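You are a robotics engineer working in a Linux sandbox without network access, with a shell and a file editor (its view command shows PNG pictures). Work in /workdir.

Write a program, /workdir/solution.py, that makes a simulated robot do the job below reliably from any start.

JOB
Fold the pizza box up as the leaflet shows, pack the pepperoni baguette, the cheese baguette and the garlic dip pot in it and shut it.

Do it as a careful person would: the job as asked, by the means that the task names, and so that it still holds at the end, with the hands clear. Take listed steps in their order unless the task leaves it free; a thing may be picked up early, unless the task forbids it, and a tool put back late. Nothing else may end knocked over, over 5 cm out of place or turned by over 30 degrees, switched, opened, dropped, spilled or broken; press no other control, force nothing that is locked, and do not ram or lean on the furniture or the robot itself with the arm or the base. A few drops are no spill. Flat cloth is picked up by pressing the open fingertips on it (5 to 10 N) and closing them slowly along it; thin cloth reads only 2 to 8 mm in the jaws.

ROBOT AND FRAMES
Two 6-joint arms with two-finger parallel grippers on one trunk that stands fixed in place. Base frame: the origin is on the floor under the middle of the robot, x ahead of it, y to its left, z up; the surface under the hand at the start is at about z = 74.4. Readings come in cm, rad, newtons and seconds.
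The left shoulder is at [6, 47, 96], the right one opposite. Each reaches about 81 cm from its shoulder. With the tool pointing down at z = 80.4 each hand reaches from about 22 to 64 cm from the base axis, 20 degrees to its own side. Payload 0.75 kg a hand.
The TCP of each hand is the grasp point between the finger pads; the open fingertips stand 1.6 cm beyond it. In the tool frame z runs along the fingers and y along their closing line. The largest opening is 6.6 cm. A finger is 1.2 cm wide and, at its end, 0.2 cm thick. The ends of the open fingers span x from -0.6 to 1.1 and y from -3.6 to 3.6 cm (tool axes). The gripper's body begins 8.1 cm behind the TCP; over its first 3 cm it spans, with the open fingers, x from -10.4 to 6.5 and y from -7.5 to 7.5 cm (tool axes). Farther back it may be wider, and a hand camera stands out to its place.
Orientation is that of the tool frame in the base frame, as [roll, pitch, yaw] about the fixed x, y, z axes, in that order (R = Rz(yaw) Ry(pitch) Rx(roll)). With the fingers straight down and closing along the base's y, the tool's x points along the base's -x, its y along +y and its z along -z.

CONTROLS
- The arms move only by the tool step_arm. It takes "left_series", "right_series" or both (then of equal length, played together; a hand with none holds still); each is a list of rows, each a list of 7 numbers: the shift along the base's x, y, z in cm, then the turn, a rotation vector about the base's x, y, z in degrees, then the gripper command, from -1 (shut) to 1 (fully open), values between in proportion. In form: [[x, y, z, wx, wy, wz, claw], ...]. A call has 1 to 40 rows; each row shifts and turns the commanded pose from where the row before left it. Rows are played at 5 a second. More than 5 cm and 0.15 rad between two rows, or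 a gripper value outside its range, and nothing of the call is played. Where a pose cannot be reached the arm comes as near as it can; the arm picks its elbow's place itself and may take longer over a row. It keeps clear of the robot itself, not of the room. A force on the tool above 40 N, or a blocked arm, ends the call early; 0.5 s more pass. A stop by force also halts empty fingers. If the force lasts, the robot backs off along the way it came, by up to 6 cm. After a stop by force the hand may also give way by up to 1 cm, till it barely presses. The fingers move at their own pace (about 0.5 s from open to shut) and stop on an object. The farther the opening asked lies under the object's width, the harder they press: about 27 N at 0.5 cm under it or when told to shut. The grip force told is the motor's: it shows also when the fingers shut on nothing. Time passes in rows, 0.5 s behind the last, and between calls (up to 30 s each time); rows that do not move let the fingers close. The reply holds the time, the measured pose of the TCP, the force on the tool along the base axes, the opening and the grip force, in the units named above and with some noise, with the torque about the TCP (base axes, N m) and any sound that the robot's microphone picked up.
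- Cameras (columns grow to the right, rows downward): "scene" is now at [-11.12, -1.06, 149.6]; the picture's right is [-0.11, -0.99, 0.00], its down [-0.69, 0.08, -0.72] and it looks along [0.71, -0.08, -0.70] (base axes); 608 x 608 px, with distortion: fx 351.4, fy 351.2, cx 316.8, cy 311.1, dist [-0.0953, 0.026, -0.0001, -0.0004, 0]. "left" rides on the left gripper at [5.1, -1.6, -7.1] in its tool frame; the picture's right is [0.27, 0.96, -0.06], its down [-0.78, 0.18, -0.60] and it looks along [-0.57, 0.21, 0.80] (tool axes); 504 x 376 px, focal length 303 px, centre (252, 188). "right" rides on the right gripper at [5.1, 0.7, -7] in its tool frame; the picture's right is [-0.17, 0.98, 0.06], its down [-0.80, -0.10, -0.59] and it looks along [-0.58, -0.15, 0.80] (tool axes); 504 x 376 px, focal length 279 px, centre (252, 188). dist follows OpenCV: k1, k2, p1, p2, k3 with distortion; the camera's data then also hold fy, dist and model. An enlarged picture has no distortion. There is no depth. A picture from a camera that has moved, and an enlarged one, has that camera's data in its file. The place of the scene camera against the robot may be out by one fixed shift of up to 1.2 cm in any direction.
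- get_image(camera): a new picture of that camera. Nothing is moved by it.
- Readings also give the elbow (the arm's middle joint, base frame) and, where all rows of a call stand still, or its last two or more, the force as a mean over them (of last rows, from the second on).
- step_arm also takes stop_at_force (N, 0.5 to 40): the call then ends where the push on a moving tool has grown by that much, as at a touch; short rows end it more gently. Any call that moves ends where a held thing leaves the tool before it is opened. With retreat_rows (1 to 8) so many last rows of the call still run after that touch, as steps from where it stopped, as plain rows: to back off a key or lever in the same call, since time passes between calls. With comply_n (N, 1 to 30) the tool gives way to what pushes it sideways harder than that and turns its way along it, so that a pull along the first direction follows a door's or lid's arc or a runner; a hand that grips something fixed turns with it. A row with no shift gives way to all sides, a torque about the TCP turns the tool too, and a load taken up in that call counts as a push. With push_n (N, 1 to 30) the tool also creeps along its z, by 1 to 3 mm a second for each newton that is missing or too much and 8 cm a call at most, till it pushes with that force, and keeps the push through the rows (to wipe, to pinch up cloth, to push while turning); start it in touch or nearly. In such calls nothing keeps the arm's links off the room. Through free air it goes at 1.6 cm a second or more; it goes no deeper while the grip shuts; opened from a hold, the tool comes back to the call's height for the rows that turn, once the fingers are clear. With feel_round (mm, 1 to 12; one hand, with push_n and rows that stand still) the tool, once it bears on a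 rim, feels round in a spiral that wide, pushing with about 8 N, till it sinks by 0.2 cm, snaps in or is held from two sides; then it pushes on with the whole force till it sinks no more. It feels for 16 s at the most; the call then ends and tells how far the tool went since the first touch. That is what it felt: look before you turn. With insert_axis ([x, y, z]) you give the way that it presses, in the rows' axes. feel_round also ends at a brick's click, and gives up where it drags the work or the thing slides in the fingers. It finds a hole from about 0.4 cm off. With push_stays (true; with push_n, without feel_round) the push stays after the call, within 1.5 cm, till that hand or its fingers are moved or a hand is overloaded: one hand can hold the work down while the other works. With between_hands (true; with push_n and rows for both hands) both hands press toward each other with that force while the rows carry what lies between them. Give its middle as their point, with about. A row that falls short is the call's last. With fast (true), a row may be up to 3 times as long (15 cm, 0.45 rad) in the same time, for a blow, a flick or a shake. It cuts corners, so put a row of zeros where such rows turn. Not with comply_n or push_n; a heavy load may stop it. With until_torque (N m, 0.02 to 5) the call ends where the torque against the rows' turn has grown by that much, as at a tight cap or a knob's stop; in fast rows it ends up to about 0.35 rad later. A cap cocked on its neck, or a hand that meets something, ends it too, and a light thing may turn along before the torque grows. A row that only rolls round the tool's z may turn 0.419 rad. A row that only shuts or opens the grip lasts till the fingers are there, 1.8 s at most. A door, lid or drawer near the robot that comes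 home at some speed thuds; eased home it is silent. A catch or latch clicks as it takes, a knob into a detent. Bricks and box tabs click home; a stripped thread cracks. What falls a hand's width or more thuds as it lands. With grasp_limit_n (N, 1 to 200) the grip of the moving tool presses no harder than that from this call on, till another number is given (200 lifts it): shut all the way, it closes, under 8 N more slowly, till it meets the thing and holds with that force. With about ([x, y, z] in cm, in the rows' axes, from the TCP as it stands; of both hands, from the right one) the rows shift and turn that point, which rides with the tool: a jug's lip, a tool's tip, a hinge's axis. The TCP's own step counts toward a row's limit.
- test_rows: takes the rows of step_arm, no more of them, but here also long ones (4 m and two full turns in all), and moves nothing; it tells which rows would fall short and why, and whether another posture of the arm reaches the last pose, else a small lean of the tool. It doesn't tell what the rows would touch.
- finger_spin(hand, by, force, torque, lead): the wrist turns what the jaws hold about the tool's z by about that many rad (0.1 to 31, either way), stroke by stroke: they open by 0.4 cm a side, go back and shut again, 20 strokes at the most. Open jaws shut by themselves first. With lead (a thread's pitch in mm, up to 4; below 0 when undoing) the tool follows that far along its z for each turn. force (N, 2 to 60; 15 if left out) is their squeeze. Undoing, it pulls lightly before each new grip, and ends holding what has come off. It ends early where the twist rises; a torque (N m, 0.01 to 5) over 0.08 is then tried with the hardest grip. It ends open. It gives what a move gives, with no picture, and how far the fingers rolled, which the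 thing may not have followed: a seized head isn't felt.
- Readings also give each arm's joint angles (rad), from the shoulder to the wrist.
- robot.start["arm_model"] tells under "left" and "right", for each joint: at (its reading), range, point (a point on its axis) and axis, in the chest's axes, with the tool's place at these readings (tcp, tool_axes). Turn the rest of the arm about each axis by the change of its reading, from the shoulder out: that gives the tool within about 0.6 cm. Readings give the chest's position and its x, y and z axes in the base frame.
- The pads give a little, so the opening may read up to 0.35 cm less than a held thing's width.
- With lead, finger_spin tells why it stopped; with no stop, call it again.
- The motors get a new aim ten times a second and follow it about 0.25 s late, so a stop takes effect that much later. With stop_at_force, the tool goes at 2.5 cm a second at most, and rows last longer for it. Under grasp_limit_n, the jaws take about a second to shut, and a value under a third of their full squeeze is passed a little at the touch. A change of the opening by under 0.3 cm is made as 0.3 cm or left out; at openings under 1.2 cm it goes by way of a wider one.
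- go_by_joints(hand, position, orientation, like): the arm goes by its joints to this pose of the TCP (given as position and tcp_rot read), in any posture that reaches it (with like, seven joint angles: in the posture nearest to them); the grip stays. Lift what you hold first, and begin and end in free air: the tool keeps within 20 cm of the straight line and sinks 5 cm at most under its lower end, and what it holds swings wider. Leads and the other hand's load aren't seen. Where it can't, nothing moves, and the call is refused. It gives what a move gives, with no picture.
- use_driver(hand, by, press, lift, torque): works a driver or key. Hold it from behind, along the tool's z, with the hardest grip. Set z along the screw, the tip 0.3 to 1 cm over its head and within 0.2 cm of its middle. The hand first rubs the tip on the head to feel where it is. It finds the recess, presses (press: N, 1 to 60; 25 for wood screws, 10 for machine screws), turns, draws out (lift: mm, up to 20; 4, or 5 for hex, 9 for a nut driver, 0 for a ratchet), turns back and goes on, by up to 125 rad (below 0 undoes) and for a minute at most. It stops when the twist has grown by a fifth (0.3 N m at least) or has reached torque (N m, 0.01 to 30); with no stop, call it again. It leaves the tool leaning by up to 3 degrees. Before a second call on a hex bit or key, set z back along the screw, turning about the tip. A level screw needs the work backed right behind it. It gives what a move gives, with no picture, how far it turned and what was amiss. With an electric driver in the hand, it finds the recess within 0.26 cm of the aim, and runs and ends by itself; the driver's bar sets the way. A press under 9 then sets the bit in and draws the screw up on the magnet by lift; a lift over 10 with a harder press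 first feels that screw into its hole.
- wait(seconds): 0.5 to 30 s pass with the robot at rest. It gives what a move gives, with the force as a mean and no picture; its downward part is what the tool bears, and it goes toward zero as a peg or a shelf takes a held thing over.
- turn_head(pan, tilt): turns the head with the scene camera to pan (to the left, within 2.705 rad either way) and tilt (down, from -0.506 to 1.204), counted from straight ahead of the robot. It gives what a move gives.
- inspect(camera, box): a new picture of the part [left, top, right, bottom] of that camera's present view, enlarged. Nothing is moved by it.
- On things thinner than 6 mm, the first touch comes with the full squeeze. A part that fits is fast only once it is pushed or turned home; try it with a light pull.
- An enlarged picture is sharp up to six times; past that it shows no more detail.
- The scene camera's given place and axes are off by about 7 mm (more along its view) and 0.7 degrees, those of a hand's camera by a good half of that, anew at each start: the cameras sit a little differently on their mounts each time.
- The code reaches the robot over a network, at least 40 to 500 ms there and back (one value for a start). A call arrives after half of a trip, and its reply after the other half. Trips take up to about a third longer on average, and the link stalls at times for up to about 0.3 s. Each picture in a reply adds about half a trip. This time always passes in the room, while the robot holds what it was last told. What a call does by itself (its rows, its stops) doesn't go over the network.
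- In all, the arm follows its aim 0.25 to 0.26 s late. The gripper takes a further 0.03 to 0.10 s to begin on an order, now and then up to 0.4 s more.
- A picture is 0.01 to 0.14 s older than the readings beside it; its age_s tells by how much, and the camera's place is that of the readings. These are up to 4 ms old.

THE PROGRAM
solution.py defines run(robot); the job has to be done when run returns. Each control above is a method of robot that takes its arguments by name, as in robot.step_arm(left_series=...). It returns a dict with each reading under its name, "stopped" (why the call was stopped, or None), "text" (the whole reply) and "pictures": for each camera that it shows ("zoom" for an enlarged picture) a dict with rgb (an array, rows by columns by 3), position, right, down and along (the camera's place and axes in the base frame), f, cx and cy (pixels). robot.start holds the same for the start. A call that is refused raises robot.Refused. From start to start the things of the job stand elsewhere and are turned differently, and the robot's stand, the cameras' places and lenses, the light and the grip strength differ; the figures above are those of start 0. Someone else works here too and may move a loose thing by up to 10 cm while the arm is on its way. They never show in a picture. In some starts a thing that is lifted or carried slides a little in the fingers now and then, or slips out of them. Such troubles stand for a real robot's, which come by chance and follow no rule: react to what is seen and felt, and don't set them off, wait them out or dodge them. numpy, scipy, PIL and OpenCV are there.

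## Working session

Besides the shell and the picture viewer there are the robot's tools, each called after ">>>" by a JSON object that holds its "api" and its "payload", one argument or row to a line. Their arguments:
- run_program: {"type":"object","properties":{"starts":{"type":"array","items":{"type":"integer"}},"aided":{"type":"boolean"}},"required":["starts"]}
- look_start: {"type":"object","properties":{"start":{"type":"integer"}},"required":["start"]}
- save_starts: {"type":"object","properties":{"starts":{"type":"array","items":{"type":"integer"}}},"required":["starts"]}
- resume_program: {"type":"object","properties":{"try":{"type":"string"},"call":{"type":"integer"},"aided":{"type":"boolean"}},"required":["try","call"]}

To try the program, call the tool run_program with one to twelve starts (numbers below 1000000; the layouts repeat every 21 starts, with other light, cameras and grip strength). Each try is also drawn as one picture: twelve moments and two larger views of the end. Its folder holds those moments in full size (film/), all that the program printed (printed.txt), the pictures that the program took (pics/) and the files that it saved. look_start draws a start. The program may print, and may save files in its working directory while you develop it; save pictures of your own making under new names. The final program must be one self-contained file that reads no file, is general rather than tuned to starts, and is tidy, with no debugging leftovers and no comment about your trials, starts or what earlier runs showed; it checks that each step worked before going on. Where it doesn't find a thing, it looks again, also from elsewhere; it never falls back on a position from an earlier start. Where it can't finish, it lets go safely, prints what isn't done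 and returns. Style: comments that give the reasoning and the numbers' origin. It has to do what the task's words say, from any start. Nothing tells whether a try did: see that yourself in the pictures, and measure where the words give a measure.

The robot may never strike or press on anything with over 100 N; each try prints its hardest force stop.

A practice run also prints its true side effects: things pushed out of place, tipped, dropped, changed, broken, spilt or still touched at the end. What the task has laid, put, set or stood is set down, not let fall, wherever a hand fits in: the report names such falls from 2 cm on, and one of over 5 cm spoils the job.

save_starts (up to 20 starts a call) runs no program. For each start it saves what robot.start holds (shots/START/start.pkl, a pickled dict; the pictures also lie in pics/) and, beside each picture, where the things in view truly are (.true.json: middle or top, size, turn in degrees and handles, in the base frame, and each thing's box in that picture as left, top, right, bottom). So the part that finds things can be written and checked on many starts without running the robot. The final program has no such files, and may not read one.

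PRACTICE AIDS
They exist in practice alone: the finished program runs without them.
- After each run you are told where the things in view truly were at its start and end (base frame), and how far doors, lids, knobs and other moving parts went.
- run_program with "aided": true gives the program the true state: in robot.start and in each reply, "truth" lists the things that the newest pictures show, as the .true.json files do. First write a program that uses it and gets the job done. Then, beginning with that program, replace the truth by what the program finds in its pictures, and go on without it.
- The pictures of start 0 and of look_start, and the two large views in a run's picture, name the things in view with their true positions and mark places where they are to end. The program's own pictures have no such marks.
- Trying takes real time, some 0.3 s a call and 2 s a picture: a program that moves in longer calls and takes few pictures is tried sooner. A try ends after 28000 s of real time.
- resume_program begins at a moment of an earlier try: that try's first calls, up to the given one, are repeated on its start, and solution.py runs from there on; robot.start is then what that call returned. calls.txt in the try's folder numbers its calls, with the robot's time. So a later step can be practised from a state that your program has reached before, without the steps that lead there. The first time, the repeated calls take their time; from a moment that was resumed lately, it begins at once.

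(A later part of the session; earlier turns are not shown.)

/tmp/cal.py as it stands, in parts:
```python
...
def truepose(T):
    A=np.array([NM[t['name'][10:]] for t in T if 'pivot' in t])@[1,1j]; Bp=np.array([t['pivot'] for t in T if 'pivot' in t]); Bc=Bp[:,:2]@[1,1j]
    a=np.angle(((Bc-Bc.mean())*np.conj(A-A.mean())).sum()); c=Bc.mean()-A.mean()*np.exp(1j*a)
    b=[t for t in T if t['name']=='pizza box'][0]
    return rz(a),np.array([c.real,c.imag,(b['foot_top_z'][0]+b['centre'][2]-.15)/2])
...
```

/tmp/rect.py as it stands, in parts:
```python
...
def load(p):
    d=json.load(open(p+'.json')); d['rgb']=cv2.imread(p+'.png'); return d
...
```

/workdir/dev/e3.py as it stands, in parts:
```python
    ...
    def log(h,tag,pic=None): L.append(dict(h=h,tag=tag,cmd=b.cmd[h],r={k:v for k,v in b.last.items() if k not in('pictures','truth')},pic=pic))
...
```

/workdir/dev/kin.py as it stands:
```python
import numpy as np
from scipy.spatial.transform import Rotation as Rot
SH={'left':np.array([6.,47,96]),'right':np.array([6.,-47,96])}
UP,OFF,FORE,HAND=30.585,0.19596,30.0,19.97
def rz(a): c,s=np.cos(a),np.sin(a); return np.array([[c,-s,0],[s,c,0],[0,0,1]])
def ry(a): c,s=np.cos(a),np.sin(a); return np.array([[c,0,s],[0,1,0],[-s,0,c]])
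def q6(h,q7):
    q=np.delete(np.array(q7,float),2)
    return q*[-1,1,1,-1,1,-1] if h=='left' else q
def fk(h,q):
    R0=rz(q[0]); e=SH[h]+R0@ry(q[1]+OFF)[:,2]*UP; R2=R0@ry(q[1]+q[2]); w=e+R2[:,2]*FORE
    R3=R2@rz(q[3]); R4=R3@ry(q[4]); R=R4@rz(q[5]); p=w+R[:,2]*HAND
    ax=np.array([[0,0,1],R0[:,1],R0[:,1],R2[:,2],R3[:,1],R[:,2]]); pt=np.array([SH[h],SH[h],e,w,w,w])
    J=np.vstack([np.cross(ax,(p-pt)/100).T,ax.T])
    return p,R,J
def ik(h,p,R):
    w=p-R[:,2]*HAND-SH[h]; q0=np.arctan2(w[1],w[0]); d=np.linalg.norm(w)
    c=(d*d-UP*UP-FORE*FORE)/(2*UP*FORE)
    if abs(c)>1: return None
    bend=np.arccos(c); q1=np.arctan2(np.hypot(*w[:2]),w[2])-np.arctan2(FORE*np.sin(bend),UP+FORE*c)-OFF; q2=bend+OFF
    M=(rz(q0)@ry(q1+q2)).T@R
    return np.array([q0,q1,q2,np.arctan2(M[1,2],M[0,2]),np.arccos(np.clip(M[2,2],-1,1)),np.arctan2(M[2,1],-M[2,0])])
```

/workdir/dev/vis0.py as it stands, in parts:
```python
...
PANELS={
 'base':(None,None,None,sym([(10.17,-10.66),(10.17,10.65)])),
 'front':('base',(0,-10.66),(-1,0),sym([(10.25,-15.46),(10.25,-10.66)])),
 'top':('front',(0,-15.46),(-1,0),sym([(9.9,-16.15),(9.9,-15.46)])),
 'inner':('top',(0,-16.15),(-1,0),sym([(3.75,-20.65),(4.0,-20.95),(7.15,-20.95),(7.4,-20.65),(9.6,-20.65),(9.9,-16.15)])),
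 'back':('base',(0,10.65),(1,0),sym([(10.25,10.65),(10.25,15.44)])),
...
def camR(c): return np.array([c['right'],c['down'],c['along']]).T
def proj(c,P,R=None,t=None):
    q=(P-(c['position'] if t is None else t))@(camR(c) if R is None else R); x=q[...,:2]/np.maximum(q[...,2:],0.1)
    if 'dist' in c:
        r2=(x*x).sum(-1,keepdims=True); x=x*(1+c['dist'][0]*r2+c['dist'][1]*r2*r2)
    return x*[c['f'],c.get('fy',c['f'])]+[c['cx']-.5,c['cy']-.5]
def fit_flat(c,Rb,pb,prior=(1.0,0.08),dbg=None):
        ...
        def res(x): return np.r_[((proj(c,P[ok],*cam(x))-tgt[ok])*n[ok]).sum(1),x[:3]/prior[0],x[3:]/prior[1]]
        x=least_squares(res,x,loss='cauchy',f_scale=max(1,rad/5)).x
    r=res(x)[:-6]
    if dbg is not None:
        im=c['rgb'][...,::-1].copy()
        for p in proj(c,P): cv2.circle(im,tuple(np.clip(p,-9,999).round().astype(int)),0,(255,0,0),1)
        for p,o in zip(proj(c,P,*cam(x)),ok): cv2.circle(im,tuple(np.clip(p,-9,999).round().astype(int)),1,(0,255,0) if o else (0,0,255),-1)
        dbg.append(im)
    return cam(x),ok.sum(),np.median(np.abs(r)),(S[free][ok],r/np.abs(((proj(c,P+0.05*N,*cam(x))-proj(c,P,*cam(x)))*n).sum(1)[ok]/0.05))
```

View /tmp/m.png

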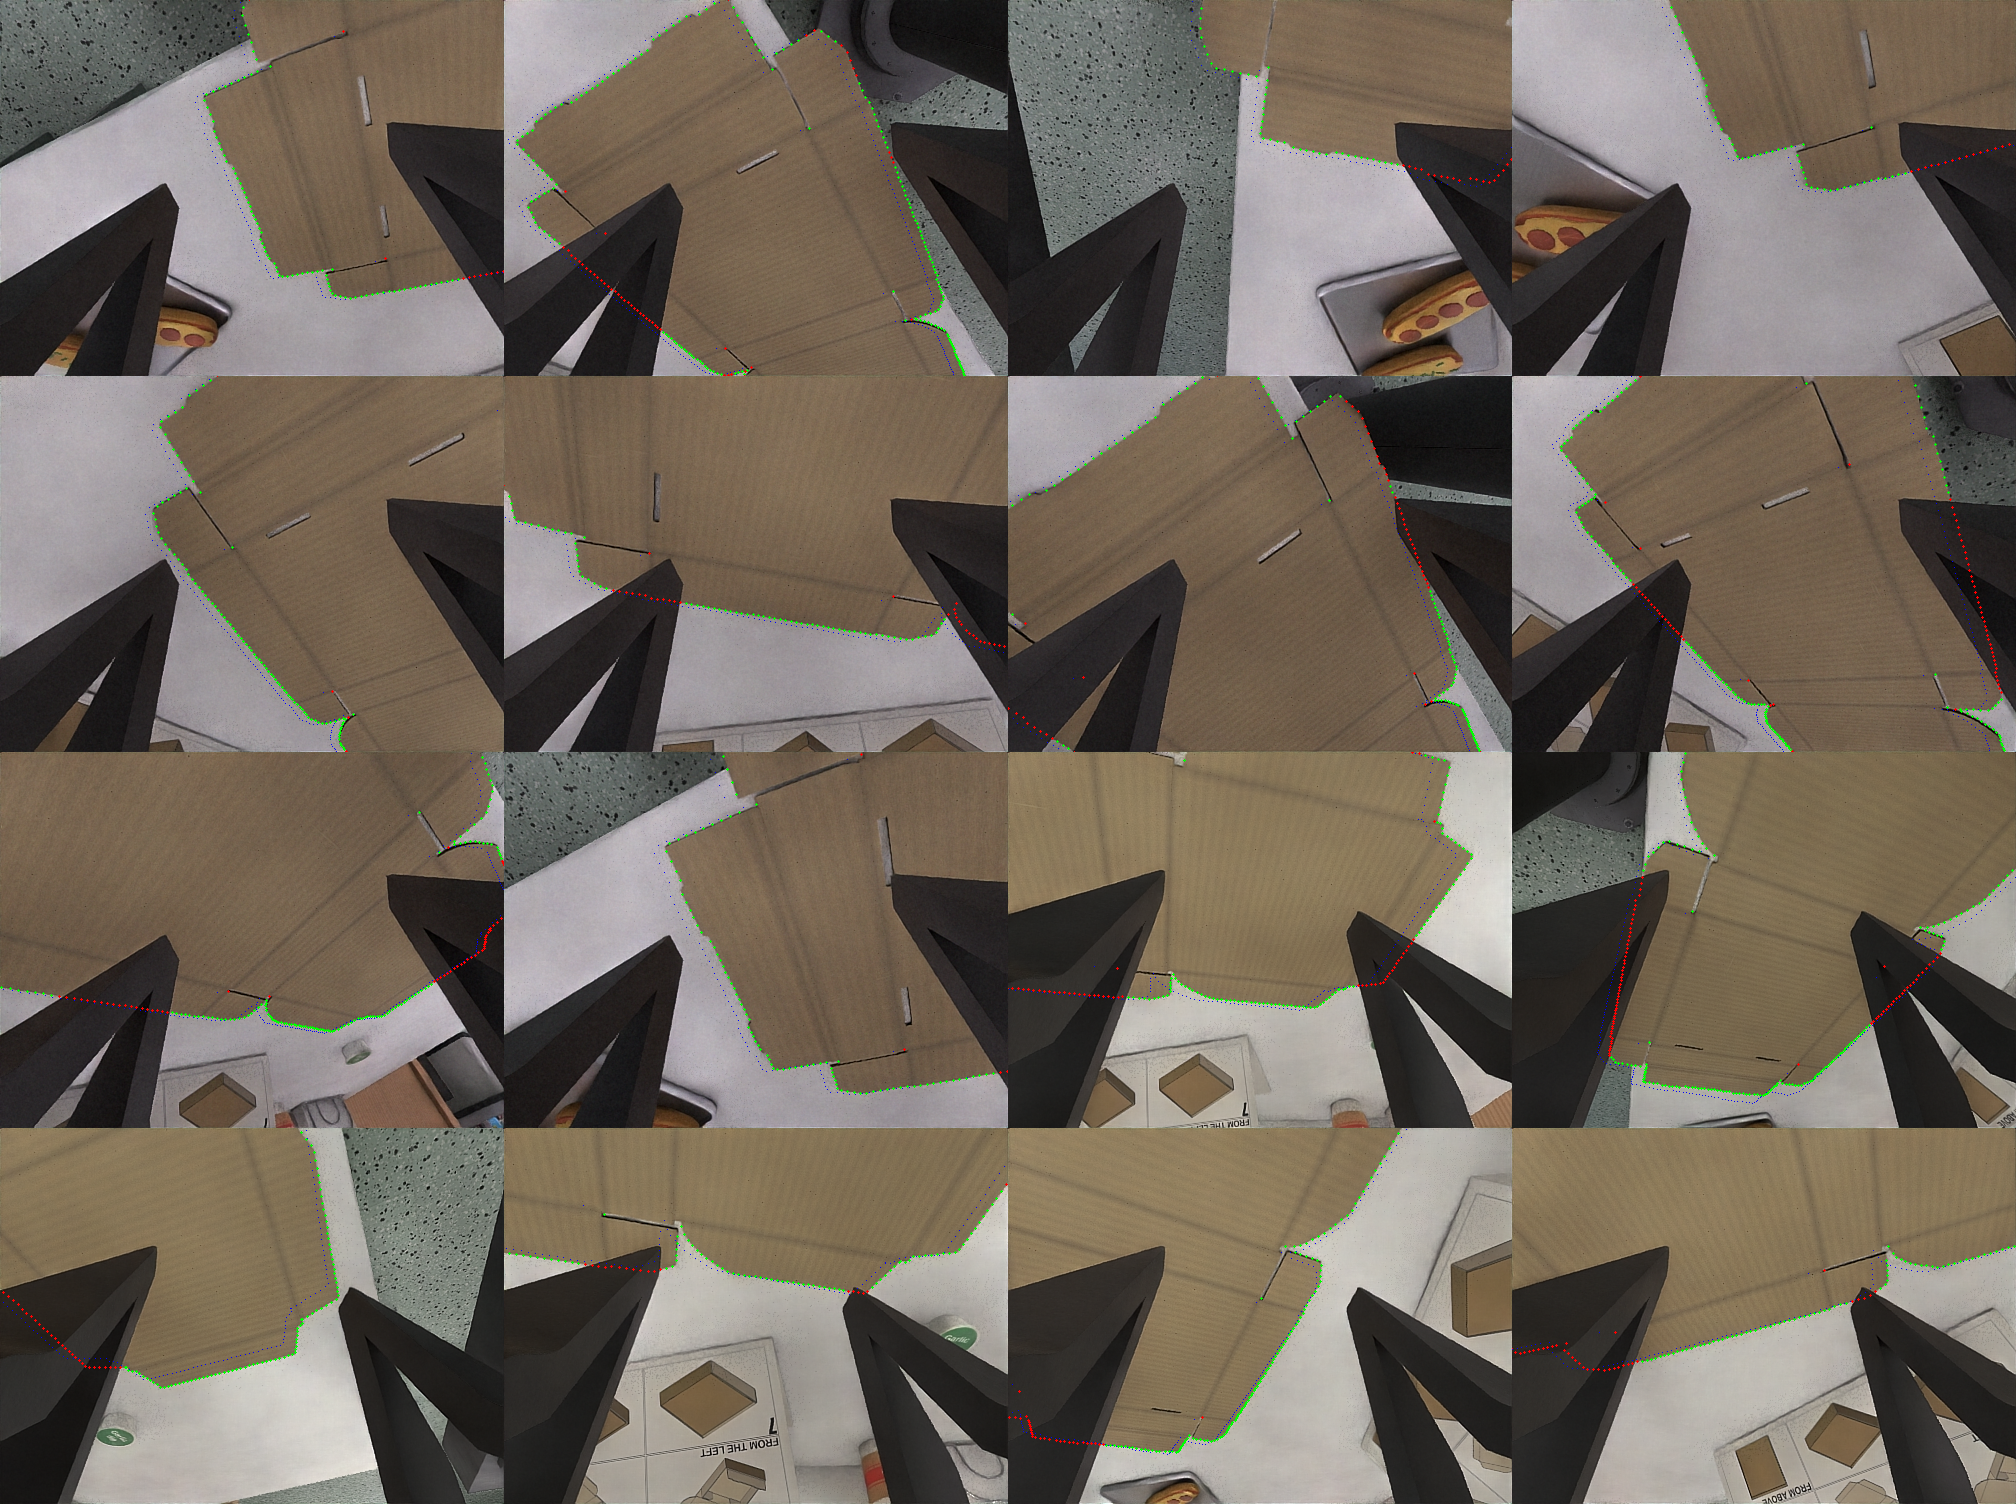

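```bash
cd /workdir; sed -i 's|    return cam(x),ok.sum(),np.median(np.abs(r)),(S\[free\]\[ok\],r/|    c["obs"]=((P[ok]-pb)@Rb,tgt[ok],n[ok],S[free][ok])\n&|' dev/vis0.py; cp /tmp/cal.py dev/cal0.py
cat > /tmp/cal2.py <<'E'
import sys; sys.path.insert(0,'dev')
from cal0 import *
def E(v): return Rot.from_rotvec(v).as_matrix()
def grav(q):
    a=q[1]+OFF;b=q[1]+q[2]; p,R,J=fk('left',q)
    t=0.5*np.cross(R[:,2]*.1,[0,0,-9.8])@J[3:]
    t[2]+=9.8*(0.8*.3+0.8*.17)*np.sin(b); t[1]+=9.8*((0.8*.3+0.8*.17)*np.sin(b)+(1.6*.3+.8*.2)*np.sin(a))
    return t
crops=[];RES=[]
for s in (0,9,2):
    L,T=pickle.load(open(f'runs/005_start{s}/log.pkl','rb')); Rb,pb=truepose(T)
    for h in ('right','left'):
        V=[]
        for l in L:
            if l['tag']!='pose' or l['h']!=h: continue
            c=l['pic']; (R,t),n,e,rs=fit_flat(c,Rb,pb)
            if e>0.3: continue
            Rm=Rot.from_euler('xyz',l['r'][h+'_tcp_rot']).as_matrix(); p=np.array(l['r'][h+'_position']); q=ik(h,p,Rm)
            if q is None: continue
            V.append((c,q,Rm.T@camR(c),Rm.T@(c['position']-p),R,t,grav(q)))
        def cam(x,v):
            c,q,Rc,tc=v[:4]; p,R,_=fk(h,q+x[:6]+x[15:21]*v[6]); p=p+x[12:15]
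            return R@E(x[9:12])@Rc,p+R@(tc+x[6:9]),p
        def res(x,sig):
            o=[]
            for v in V:
                P,u,n,_=v[0]['obs']; o.append(((proj(v[0],P@Rb.T+pb,*cam(x,v)[:2])-u)*n).sum(1))
            return np.r_[np.concatenate(o),x/sig]
        for name,sig in (('joint',[.1]*6+[1]*3+[.02]*3+[1e-3]*3+[1e-5]*6),('+shift',[.1]*6+[1]*3+[.02]*3+[2]*3+[1e-5]*6),('+sag',[.1]*6+[1]*3+[.02]*3+[1e-3]*3+[.02]*6),('both',[.1]*6+[1]*3+[.02]*3+[2]*3+[.02]*6)):
            sig=np.array(sig); o=least_squares(res,np.zeros(21),args=(sig,),x_scale=sig,loss='soft_l1',f_scale=0.7); x=o.x
            err=[]
            for v in V:
                R,t,p=cam(x,v); err.append(v[5]+v[4]@R.T@(p-t)-p)
            print(s,h[0],name,round(o.cost),'tcp err',np.std(err,0),'dq',np.degrees(x[:6]).round(1),'cam',x[6:9],np.degrees(x[9:12]).round(1),'sh',x[12:15],'sag',(x[16:20]*1e3).round(0))
        for v in V:
            P,u,n,S_=v[0]['obs']; R,t,_=cam(x,v); Pw=P@Rb.T+pb; N=np.c_[S_[:,4],-S_[:,3],0*S_[:,0]]@Rb.T
            RES.append(np.c_[S_,-((proj(v[0],Pw,R,t)-u)*n).sum(1)/(((proj(v[0],Pw+N*.05,R,t)-proj(v[0],Pw,R,t))*n).sum(1)/.05)])
        c,q,Rc,tc=V[0][:4]; im=np.median([v[0]['rgb'] for v in V],0).astype('u1')[...,::-1]
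        col=[]
        for sy in (-1,1):
            U=proj(c,np.array([[xx,sy*3.3,zz] for xx in (-.5,0,.5,1) for zz in (1.6,0.6)]),E(x[9:12])@Rc,tc+x[6:9]); o=U.mean(0).astype(int)-30
            cr=cv2.resize((255*(im[o[1]:o[1]+60,o[0]:o[0]+60]/255)**.6).astype('u1'),None,fx=5,fy=5,interpolation=cv2.INTER_CUBIC)
            for i,p in enumerate(U): cv2.circle(cr,((p-o+.5)*5).astype(int),2,(0,0,255) if i!=2 else (0,255,0),-1)
            col.append(cr)
        crops.append(np.vstack(col))
cv2.imwrite('/tmp/m.png',np.hstack(crops))
RES=np.vstack(RES); names=list(PANELS); import collections; G=collections.defaultdict(list)
for r in RES: G[(names[int(r[0])].rstrip('LR'),round(r[4]*np.sign(r[1]),1)+0.,round(-r[3],1)+0., round(r[2],1) if names[int(r[0])]=='inner' and abs(r[3])>.99 else 0)].append(r[5])
print([(k[0],float(k[1]),float(k[2]),float(k[3]),len(v),float(np.median(v).round(2))) for k,v in sorted(G.items())])
E
python3 /tmp/cal2.py
```

```text
0 r joint 262 tcp err [0.13 0.26 0.19] dq [ 0.1 -1.1  1.3  2.2 -2.6  4.6] cam [0.21 0.18 0.02] [-0.6 -0.5  0.3] sh [-0. -0.  0.] sag [ 0.  0.  0. -0.]
0 r +shift 125 tcp err [0.15 0.2  0.14] dq [-0.5 -0.3 -0.   2.1 -2.3  3.4] cam [0.07 0.17 0.04] [-0.8 -0.2  1. ] sh [-0.81 -0.22 -0.02] sag [ 0.  0.  0. -0.]
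0 r +sag 207 tcp err [0.13 0.26 0.15] dq [-0.  -1.9  1.5  2.3 -2.7  4.1] cam [0.12 0.15 0.12] [-0.8 -0.2  0.5] sh [-0. -0. -0.] sag [ 1.  1. 18. -2.]
0 r both 117 tcp err [0.16 0.2  0.14] dq [-0.5 -1.2  0.4  2.2 -2.1  3.4] cam [ 0.06  0.14 -0.38] [-0.8 -0.2  0.9] sh [-0.63 -0.07 -0.68] sag [  1.  -1.  -6. -18.]
0 l joint 173 tcp err [0.12 0.15 0.17] dq [ -0.3  -0.1  -0.2   0.3   0.6 -13. ] cam [0.21 1.94 0.64] [-0.1  0.2 14.2] sh [-0. -0. -0.] sag [-0. -0.  0. -0.]
0 l +shift 153 tcp err [0.13 0.16 0.17] dq [-0.1 -0.  -0.3  0.4  0.7 -6.9] cam [0.21 1.42 0.53] [0.  0.2 8.2] sh [-0.18 -0.18 -0.1 ] sag [-0. -0.  0. -0.]
0 l +sag 169 tcp err [0.13 0.13 0.17] dq [-0.3  0.1 -0.2  0.3  0.7 -8.2] cam [0.24 1.49 0.59] [-0.1  0.1  9.3] sh [-0. -0. -0.] sag [-0. -1.  7. -4.]
0 l both 143 tcp err [0.13 0.15 0.17] dq [-0.  -0.1 -0.   0.4  1.  -0.4] cam [0.16 0.81 0.34] [0.  0.1 1.7] sh [-0.2  -0.22 -0.35] sag [  0.  -3.   5. -11.]
9 r joint 132 tcp err [0.1  0.14 0.12] dq [-0.1 -0.1  0.1  0.1  0.1  0.6] cam [-0.03 -0.56  0.12] [ 0.2 -0.   0.1] sh [ 0.  0. -0.] sag [-0. -0.  0.  0.]
9 r +shift 113 tcp err [0.1  0.12 0.12] dq [-0.  -0.3  0.2  0.1  0.3  0.6] cam [ 0.04 -0.57 -0.06] [ 0.2 -0.2  0.1] sh [ 0.14  0.11 -0.26] sag [ 0.  0.  0. -0.]
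9 r +sag 124 tcp err [0.1  0.15 0.12] dq [-0.1 -0.1  0.1  0.1  0.1  0.5] cam [-0.01 -0.55  0.18] [ 0.2 -0.1  0.1] sh [ 0.  0. -0.] sag [-0. -0.  5. 14.]
9 r both 106 tcp err [0.1  0.1  0.12] dq [-0.1 -1.3  0.9  0.1  0.4  0.5] cam [-0.01 -0.62 -0.36] [ 0.1 -0.1  0.1] sh [ 0.21  0.26 -0.84] sag [  1.  -2.  -3. -13.]
9 l joint 288 tcp err [0.25 0.19 0.1 ] dq [-0.7  0.2  0.3  0.2 -2.1  0.8] cam [ 0.41 -0.62 -0.42] [-0.6  0.4  0.4] sh [-0. -0.  0.] sag [ 0.  0.  0. -0.]
9 l +shift 153 tcp err [0.19 0.21 0.12] dq [-0.   0.5  0.   0.5 -2.1  1.5] cam [ 0.46 -0.49 -0.34] [-0.3  0.4  0.2] sh [-0.56 -0.35  0.17] sag [-0.  0. -0.  0.]
9 l +sag 236 tcp err [0.24 0.18 0.1 ] dq [-0.7  0.4 -0.6  0.3 -2.2  1.1] cam [ 0.39 -0.55 -0.51] [-0.4  0.5  0.1] sh [-0. -0. -0.] sag [ -1.   6.   2. -21.]
9 l both 152 tcp err [0.2  0.22 0.12] dq [-0.1  0.8 -0.2  0.5 -2.1  1.5] cam [ 0.46 -0.5  -0.26] [-0.3  0.4  0.2] sh [-0.58 -0.31  0.31] sag [-0.  1. -2.  4.]
2 r joint 156 tcp err [0.1  0.16 0.13] dq [ 0.2  0.   0.1 -1.4  0.2  0.7] cam [-0.2  -0.13  0.04] [-0.   0.2  0.1] sh [ 0.  0. -0.] sag [-0. -0.  0.  0.]
2 r +shift 114 tcp err [0.1  0.13 0.14] dq [ 0.4 -0.2  0.7 -1.4 -0.   1.2] cam [-0.1  -0.11  0.15] [ 0.1  0.  -0.1] sh [0.38 0.09 0.18] sag [-0. -0.  0. -0.]
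2 r +sag 122 tcp err [0.12 0.12 0.15] dq [ 0.3  0.9 -0.3 -1.4  0.5  1. ] cam [-0.05 -0.1  -0.01] [ 0.1 -0.1 -0.1] sh [0. 0. 0.] sag [ -1.  -0.   8. -10.]
2 r both 108 tcp err [0.11 0.11 0.14] dq [ 0.4 -0.2  0.6 -1.4  0.3  1. ] cam [-0.05 -0.09 -0.02] [ 0.1 -0.1 -0. ] sh [ 0.36  0.12 -0.09] sag [ -0.  -1.   7. -11.]
2 l joint 291 tcp err [0.19 0.26 0.21] dq [-1.7 -0.4  0.7  1.4 -2.4 -2.2] cam [ 0.21  0.11 -0.03] [-0.1 -0.3 -0.2] sh [-0. -0. -0.] sag [-0.  0.  0.  0.]
2 l +shift 97 tcp err [0.18 0.1  0.18] dq [-0.4  0.2 -0.3  1.4 -2.5 -1.4] cam [ 0.01  0.3  -0.13] [ 0.  -0.   0.2] sh [-1.23 -0.35 -0.1 ] sag [-0. -0.  0. -0.]
2 l +sag 273 tcp err [0.24 0.25 0.22] dq [-1.8  0.1 -0.1  1.5 -2.2 -2.2] cam [ 0.3   0.15 -0.04] [-0.1 -0.5 -0.3] sh [-0. -0. -0.] sag [-1.  3. 14.  6.]
2 l both 81 tcp err [0.18 0.09 0.18] dq [-0.5  1.3 -0.9  1.4 -2.4 -1.2] cam [0.08 0.23 0.11] [-0.1 -0.2 -0.1] sh [-1.28 -0.21  0.4 ] sag [-1.  1. 22.  6.]
[('bear', 0.0, 1.0, 0.0, 217, 0.06), ('bear', 0.9, 0.5, 0.0, 150, 0.0), ('bear', 1.0, 0.0, 0.0, 176, -0.03), ('fear', 0.0, -1.0, 0.0, 210, 0.04), ('fear', 0.9, -0.5, 0.0, 130, 0.01), ('fear', 1.0, 0.0, 0.0, 244, -0.03), ('flap', 0.0, 1.0, 0.0, 525, -0.02), ('flap', 1.0, 0.3, 0.0, 256, -0.05), ('front', 0.0, -1.0, 0.0, 35, 0.03), ('inner', 0.0, -1.0, -21.0, 196, 0.0), ('inner', 0.0, -1.0, -20.6, 394, 0.01), ('inner', 1.0, -0.1, 0.0, 334, -0.02), ('lid', 0.0, 1.0, 0.0, 32, 0.01), ('lid', 1.0, 0.0, 0.0, 60, -0.02), ('side', 0.0, -1.0, 0.0, 8, 0.04), ('side', 0.0, 1.0, 0.0, 15, -0.03), ('side', 1.0, 0.0, 0.0, 1394, -0.01), ('wing', 0.2, -1.0, 0.0, 38, -0.09), ('wing', 0.4, 0.9, 0.0, 289, 0.01), ('wing', 0.6, -0.8, 0.0, 78, -0.1), ('wing', 0.8, -0.6, 0.0, 134, -0.09), ('wing', 0.9, -0.4, 0.0, 237, -0.02), ('wing', 1.0, 0.0, 0.0, 1087, 0.01)]
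```

View /tmp/m.png

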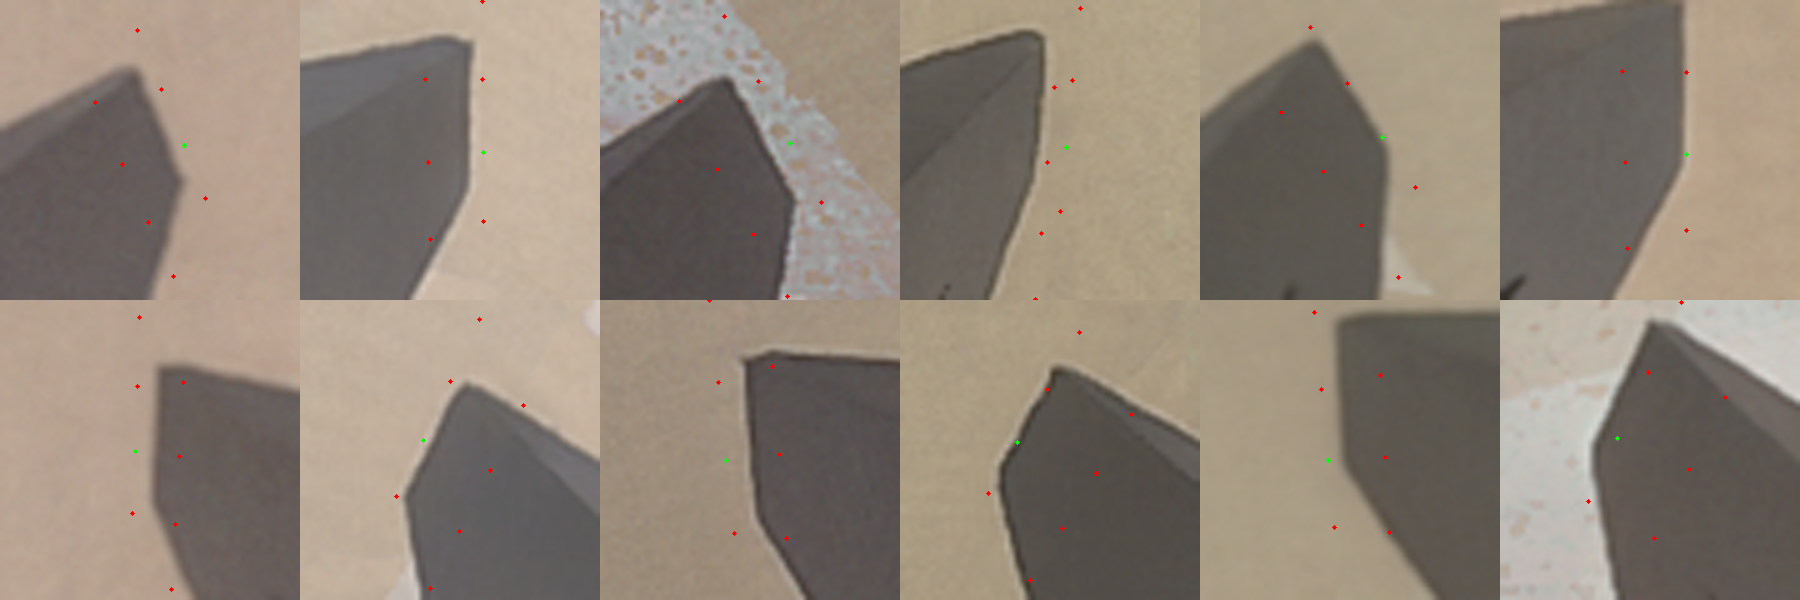

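```bash
cd /workdir; cat > /tmp/cal3.py <<'E'
import sys; sys.path.insert(0,'dev')
from cal0 import *
def E(v): return Rot.from_rotvec(v).as_matrix()
CAL={}
for s in (0,9,2):
    L,T=pickle.load(open(f'runs/005_start{s}/log.pkl','rb')); Rb,pb=truepose(T)
    for h in ('right','left'):
        V=[]
        for l in L:
            if l['tag']!='pose' or l['h']!=h: continue
            c=l['pic']; (R,t),n,e,rs=fit_flat(c,Rb,pb)
            if e>0.3: continue
            Rm=Rot.from_euler('xyz',l['r'][h+'_tcp_rot']).as_matrix(); p=np.array(l['r'][h+'_position']); q=q6(h,l['r'][h+'_joint angles'])
            V.append((c,fk(h,q)[2],Rm.T@camR(c),Rm.T@(c['position']-p),R,t,p,Rm))
        lum=np.percentile([v[0]['rgb'].mean(2) for v in V],75,axis=0); c,_,Rc,tc=V[0][:4]; sup=[]
        for sy in (-1,1):
            C=np.array([[xx,sy*yy,1.55] for xx in (-.2,.6) for yy in (3.3,3.45)]); u=proj(c,C,Rc,tc).mean(0); d=u-proj(c,C+[0,.2*sy,-1],Rc,tc).mean(0); a0=np.arctan2(d[1],d[0])
            o=u.astype(int)-45; w=lum[o[1]:o[1]+90,o[0]:o[0]+90]; m=w<(np.percentile(w,8)+np.percentile(w,70))/2; m=cv2.morphologyEx(m.astype('u1'),cv2.MORPH_OPEN,np.ones((2,2)))
            px=np.argwhere(m)[:,::-1]+o
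            for a in a0+np.radians([-50,-25,0,25,50]): d=np.array([np.cos(a),np.sin(a)]); sup.append((C,d,(px@d).max()+.3))
        def tcp(x,J,p,R): return p+100*J[:3]@x[15:21]+x[12:15],E(J[3:]@(x[:6]+x[15:21]))@R
        def cam(x,v):
            c,J,Rc,tc=v[:4]; p,R=tcp(x,J,*v[6:8])
            return R@E(x[9:12])@Rc,p+R@(tc+x[6:9]),p
        def res(x,sig):
            o=[]
            for v in V:
                P,u,n,_=v[0]['obs']; o.append(((proj(v[0],P@Rb.T+pb,*cam(x,v)[:2])-u)*n).sum(1))
            f=[(proj(c,C,E(x[9:12])@Rc,tc+x[6:9])@d).max()-m for C,d,m in sup]
            return np.r_[f,np.concatenate(o),x/sig]
        for name,sig in (('rot',[.01]*3+[.1]*3+[.5]*3+[.01]*3+[1e-3]*3+[1e-5]*6),('+shift',[.01]*3+[.1]*3+[.5]*3+[.01]*3+[1]*3+[1e-5]*6),('+j',[.01]*3+[.1]*3+[.5]*3+[.01]*3+[1e-3]*3+[.02]*6),('both',[.01]*3+[.1]*3+[.5]*3+[.01]*3+[1]*3+[.02]*6)):
            sig=np.array(sig); o=least_squares(res,np.zeros(21),args=(sig,),x_scale=sig,loss='soft_l1',f_scale=0.7); x=o.x
            zs=[]
            for l in L:
                if l['h']==h and l['tag']=='press' and l['r'][h+'_contact_force'][2]>11:
                    p,R=tcp(x,fk(h,q6(h,l['r'][h+'_joint angles']))[2],np.array(l['r'][h+'_position']),np.eye(3)); zs.append(p[2]-pb[2]-.3)
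            print(s,h[0],name,round(o.cost),*(('dq',np.degrees(x[:6]).round(1),'cam',x[6:9],np.degrees(x[9:12]).round(1),'sh',x[12:15],'j',np.degrees(x[15:20]).round(1),'tip',np.array(zs),np.abs(o.fun[:10]).max().round(1)) if name in('both','+j') else ()))
        CAL[s,h]=x
pickle.dump(CAL,open('dev/cal.pkl','wb'))
E
python3 /tmp/cal3.py
```

```text
0 r rot 731
0 r +shift 394
0 r +j 262 dq [ 0.7 -0.2 -0.2 -0.7 -1.1  4.9] cam [-0.04  0.12 -0.25] [-0.7 -0.   0.2] sh [-0. -0.  0.] j [-0.3 -0.6  0.9  3.  -1.6] tip [1.54 1.53 1.5  1.52] 2.9
0 r both 134 dq [ 0.5 -0.  -0.   0.1 -0.6  4.1] cam [-0.05  0.07 -0.2 ] [-0.9 -0.   0.3] sh [-0.92 -0.03 -0.12] j [-0.8 -0.1 -0.3  2.2 -1.7] tip [1.48 1.48 1.46 1.48] 1.8
0 l rot 255
0 l +shift 183
0 l +j 189 dq [-0.2 -0.  -0.  -0.1 -0.2  1.1] cam [0.02 0.61 0.51] [-0.   0.3 -0.2] sh [-0. -0. -0.] j [-0.3  0.  -0.2  0.3  0.7] tip [1.68 1.67 1.67 1.66] 1.9
0 l both 135 dq [-0.4 -0.1 -0.1 -0.4 -0.1  1.4] cam [0.06 0.61 0.41] [-0.   0.3 -0.3] sh [-0.27 -0.37 -0.12] j [ 0.1  0.  -0.2  0.7  0.8] tip [1.58 1.57 1.56 1.55] 0.9
9 r rot 145
9 r +shift 131
9 r +j 135 dq [-0.2 -0.4 -0.4 -0.3  1.   0.2] cam [-0.02 -0.6  -0.04] [ 0.1 -0.1  0.3] sh [ 0.  0. -0.] j [-0.1 -0.   0.3  0.2 -0.4] tip [1.46 1.44] 5.0
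9 r both 114 dq [-0.2 -0.1 -0.1 -0.2 -0.1  0.4] cam [-0.04 -0.63 -0.16] [ 0.1 -0.   0. ] sh [ 0.12  0.13 -0.36] j [-0.  -0.3  0.2  0.1  0.4] tip [1.33 1.35] 3.3
9 l rot 659
9 l +shift 206
9 l +j 159 dq [ 1.2  0.2  0.2  0.9 -1.2  1.7] cam [ 0.36 -0.42 -0.24] [-0.2  0.4  0.1] sh [-0. -0. -0.] j [-0.9  0.1  0.2  0.  -1.4] tip [1.59 1.6  1.57 1.58 1.57] 3.2
9 l both 115 dq [ 1.3  0.1  0.1  0.2 -0.1  2.2] cam [ 0.44 -0.43 -0.34] [-0.2  0.3  0. ] sh [-0.43 -0.13 -0.16] j [-0.6  0.2 -0.   0.6 -1.9] tip [1.47 1.48 1.46 1.47 1.45] 3.2
2 r rot 297
2 r +shift 209
2 r +j 162 dq [-0.2 -0.2 -0.2  0.4  0.8  0.6] cam [-0.21 -0.14 -0.05] [0.  0.1 0.1] sh [ 0.  0. -0.] j [ 0.3  0.   0.3 -1.7 -0.3] tip [1.52 1.49 1.47 1.45] 5.3
2 r both 135 dq [ 0.2 -0.3 -0.3 -0.1  0.2  1.1] cam [-0.19 -0.14 -0.06] [ 0.   0.1 -0. ] sh [0.33 0.14 0.14] j [ 0.3 -0.   0.7 -1.2  0. ] tip [1.55 1.52 1.48 1.46] 5.8
2 l rot 814
2 l +shift 345
2 l +j 339 dq [-1.  -0.3 -0.3  1.   0.9 -1.9] cam [ 0.24  0.09 -0.26] [ 0.  -0.3 -1.1] sh [-0. -0. -0.] j [-1.4 -0.3  0.7  0.4 -2.7] tip [1.68 1.68 1.67 1.67 1.66] 8.5
2 l both 92 dq [ 0.   0.2  0.2 -0.7  0.2 -0.7] cam [ 0.05  0.22 -0.26] [ 0.  -0.1 -0.5] sh [-1.26 -0.34 -0.36] j [-0.6 -0.1 -0.3  1.9 -2.6] tip [1.56 1.56 1.58 1.59 1.59] 3.6
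```

```bash
cd /workdir
cp /tmp/cal3.py dev/; cat > /tmp/id.py <<'E'
import sys; sys.path.insert(0,'dev')
from kin import *; import pickle
np.set_printoptions(precision=2,suppress=True,linewidth=200)
for s in (0,9,2):
  L,_=pickle.load(open(f'runs/005_start{s}/log.pkl','rb'))
  for h in ('right','left'):
    A=[];Y=[];X=[]
    for l in L:
        if l['h']!=h or l['tag']=='scene': continue
        r=l['r']
        if 'out of reach' in r['text']: break
        Rm=Rot.from_euler('xyz',r[h+'_tcp_rot']).as_matrix()
        q=ik(h,np.array(r[h+'_position']),Rm);p,R,J=fk(h,q)
        Jw=J[:3,:3]+np.cross(J[3:,:3].T,-R[:,2]*HAND/100).T
        t=-np.r_[Jw.T@r[h+'_contact_force'],J[3:,3:].T@r[h+'_ft_torque']]
        if l['tag']=='press': continue
        a=q[1]+OFF;b=q[1]+q[2]
        A.append(np.c_[(J[:3]*t)[:,:5]*100,J[:3,1]*np.sin(a),J[:3,1]*np.sin(b),J[:3,2]*np.sin(b),np.eye(3)]); Y.append(l['cmd'][0]-p)
        X.append(np.r_[np.linalg.norm(p-R[:,2]*HAND-SH[h]),q[5],t[[1,2,4]],rz(q[0]).T@Y[-1],rz(q[0]).T@Rot.from_matrix(l['cmd'][1]@R.T).as_rotvec(degrees=True)])
    A=np.vstack(A);Y=np.concatenate(Y); k=np.linalg.lstsq(A,Y,rcond=None)[0]
    print(s,h,'K',1/k[:5],'g',k[5:8],'off',k[8:],'res',(A@k-Y).reshape(-1,3).std(0))
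    if s==9 and h=='right': 
        X=np.array(X); m=(X[:,2]>0.8)&(X[:,3]<-1)|(X[:,2]<-2)&(X[:,3]>0.8); X=X[m]; print(X[np.lexsort((X[:,0],X[:,2]>0))])
E
python3 /tmp/id.py
```

```text
0 right K [302.12 179.87 241.59  42.79 113.22] g [-0.87 -1.32 -0.85] off [-0.3  -0.02 -0.64] res [0.11 0.09 0.09]
0 left K [272.08 187.51 265.7  121.09 169.99] g [-1.87 -0.21 -0.66] off [-0.02  0.13 -0.97] res [0.09 0.08 0.09]
9 right K [421.11 197.86 311.83  82.11 256.03] g [-0.96 -1.06 -1.23] off [-0.25 -0.04 -0.97] res [0.11 0.11 0.14]
[[39.08 -0.15 -2.61  1.55 -0.36  0.22  0.15  0.31 -1.44 -1.55  0.02]
 [39.6   0.06 -2.86  1.62 -0.34  0.12  0.39  0.43 -1.22 -1.55 -0.09]
 [42.18  0.97 -2.83  1.4  -0.4   0.15  0.1   0.41  0.12 -0.93  0.07]
 [42.82  1.95 -2.7   1.57 -0.33  0.07  0.31  0.29  1.23 -1.56 -0.05]
 [43.27  1.9  -2.5   1.6  -0.33  0.19  0.17  0.28  0.66 -1.66 -0.11]
 [43.81 -0.45 -2.59  1.81 -0.34  0.39  0.09  0.84 -0.84 -1.64 -0.11]
 [44.09  0.85 -2.78  1.53 -0.39  0.21  0.05  0.46 -0.03 -1.02 -0.01]
 [46.09 -0.43 -2.95  1.25 -0.38  0.49  0.02  0.83 -1.47 -1.39 -0.26]
 [46.34 -0.49 -3.19  1.55 -0.34  0.41  0.34  0.87 -0.92 -1.78  0.03]
 [47.58 -0.46 -3.76  1.22 -0.35  0.43  0.18  0.92 -1.02 -1.43 -0.42]
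 [49.23 -0.88 -2.96  1.37 -0.34  0.13  0.04  0.74 -0.53 -2.35  0.55]
 [49.61 -0.86 -3.62  1.24 -0.37  0.41  0.06  0.81 -0.57 -2.48  0.35]
 [50.71  0.58 -3.6   1.3  -0.32  0.11  0.19  0.99 -0.55 -1.39  0.15]
 [51.33  0.68 -3.36  1.46 -0.37  0.16  0.21  1.07 -0.24 -1.34 -0.1 ]
 [52.49 -0.74 -3.68  1.32 -0.34  0.19  0.07  1.1  -0.95 -2.31 -0.47]
 [54.74 -0.78 -3.84  1.12 -0.31  0.22 -0.05  1.15 -1.07 -2.71 -0.31]
 [40.26 -0.06  1.16 -1.67  0.36  0.42  0.18 -0.41 -1.23 -0.4  -0.55]
 [41.79 -0.07  1.61 -1.69  0.34  0.4   0.21 -0.15 -1.43 -0.33 -0.29]
 [42.35  0.76  1.07 -2.    0.37  0.56  0.32 -0.36 -0.31  0.44  0.65]
 [42.36  0.8   1.74 -1.18 -0.38  0.59  0.2  -0.33  0.02 -0.43 -0.09]
 [42.48 -0.61  0.89 -2.06  0.35  0.42  0.04 -0.24 -1.26 -0.45  0.61]
 [42.61  1.86  1.22 -1.52  0.2   0.32  0.17 -0.28  0.93 -0.48 -0.38]
 [42.65  0.72  1.95 -1.15 -0.38  0.64  0.15 -0.44 -0.01 -0.04  0.21]
 [43.33 -0.63  1.1  -1.58  0.35  0.39  0.1  -0.21 -0.74 -0.41  0.18]
 [44.4   1.84  1.07 -1.88  0.32  0.36  0.31 -0.36  1.23 -0.22  0.48]
 [44.44  1.84  1.67 -1.72  0.37  0.34  0.08 -0.26  0.93 -0.37  0.02]
 [44.73  0.8   1.39 -1.93  0.36  0.48  0.1  -0.16  0.01  0.42  0.25]
 [48.11 -0.53  1.68 -1.76  0.31  0.47  0.24  0.08 -0.63 -0.48  0.12]
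 [50.88  0.53  1.06 -1.85  0.32  0.31  0.31 -0.   -0.2  -0.04  0.19]
 [52.56  0.6   1.63 -1.8   0.35  0.29  0.16  0.03 -0.26  0.18  0.32]
 [52.87 -0.8   1.1  -1.96  0.35  0.38  0.32 -0.11 -1.27 -0.89  0.89]
 [52.96  0.51  1.39 -1.73  0.28  0.24  0.07  0.01 -0.19 -0.02  0.15]
 [54.91 -0.87  1.47 -1.75  0.35  0.28 -0.08 -0.13 -1.21 -0.84  0.05]
 [56.41 -0.8   1.73 -1.47  0.37  0.27  0.19 -0.11 -1.08 -0.86  0.1 ]]
9 left K [279.22 190.9  238.31  30.89 104.56] g [-0.36 -1.77 -0.41] off [-0.05 -0.   -1.05] res [0.08 0.1  0.13]
2 right K [731.31 200.06 364.56  39.37 256.74] g [-0.77 -0.96 -1.12] off [-0.32  0.02 -0.57] res [0.11 0.1  0.1 ]
2 left K [289.02 198.35 259.69  38.77  97.94] g [-0.49 -2.64  0.51] off [ 0.18 -0.25 -1.33] res [0.09 0.07 0.12]
```

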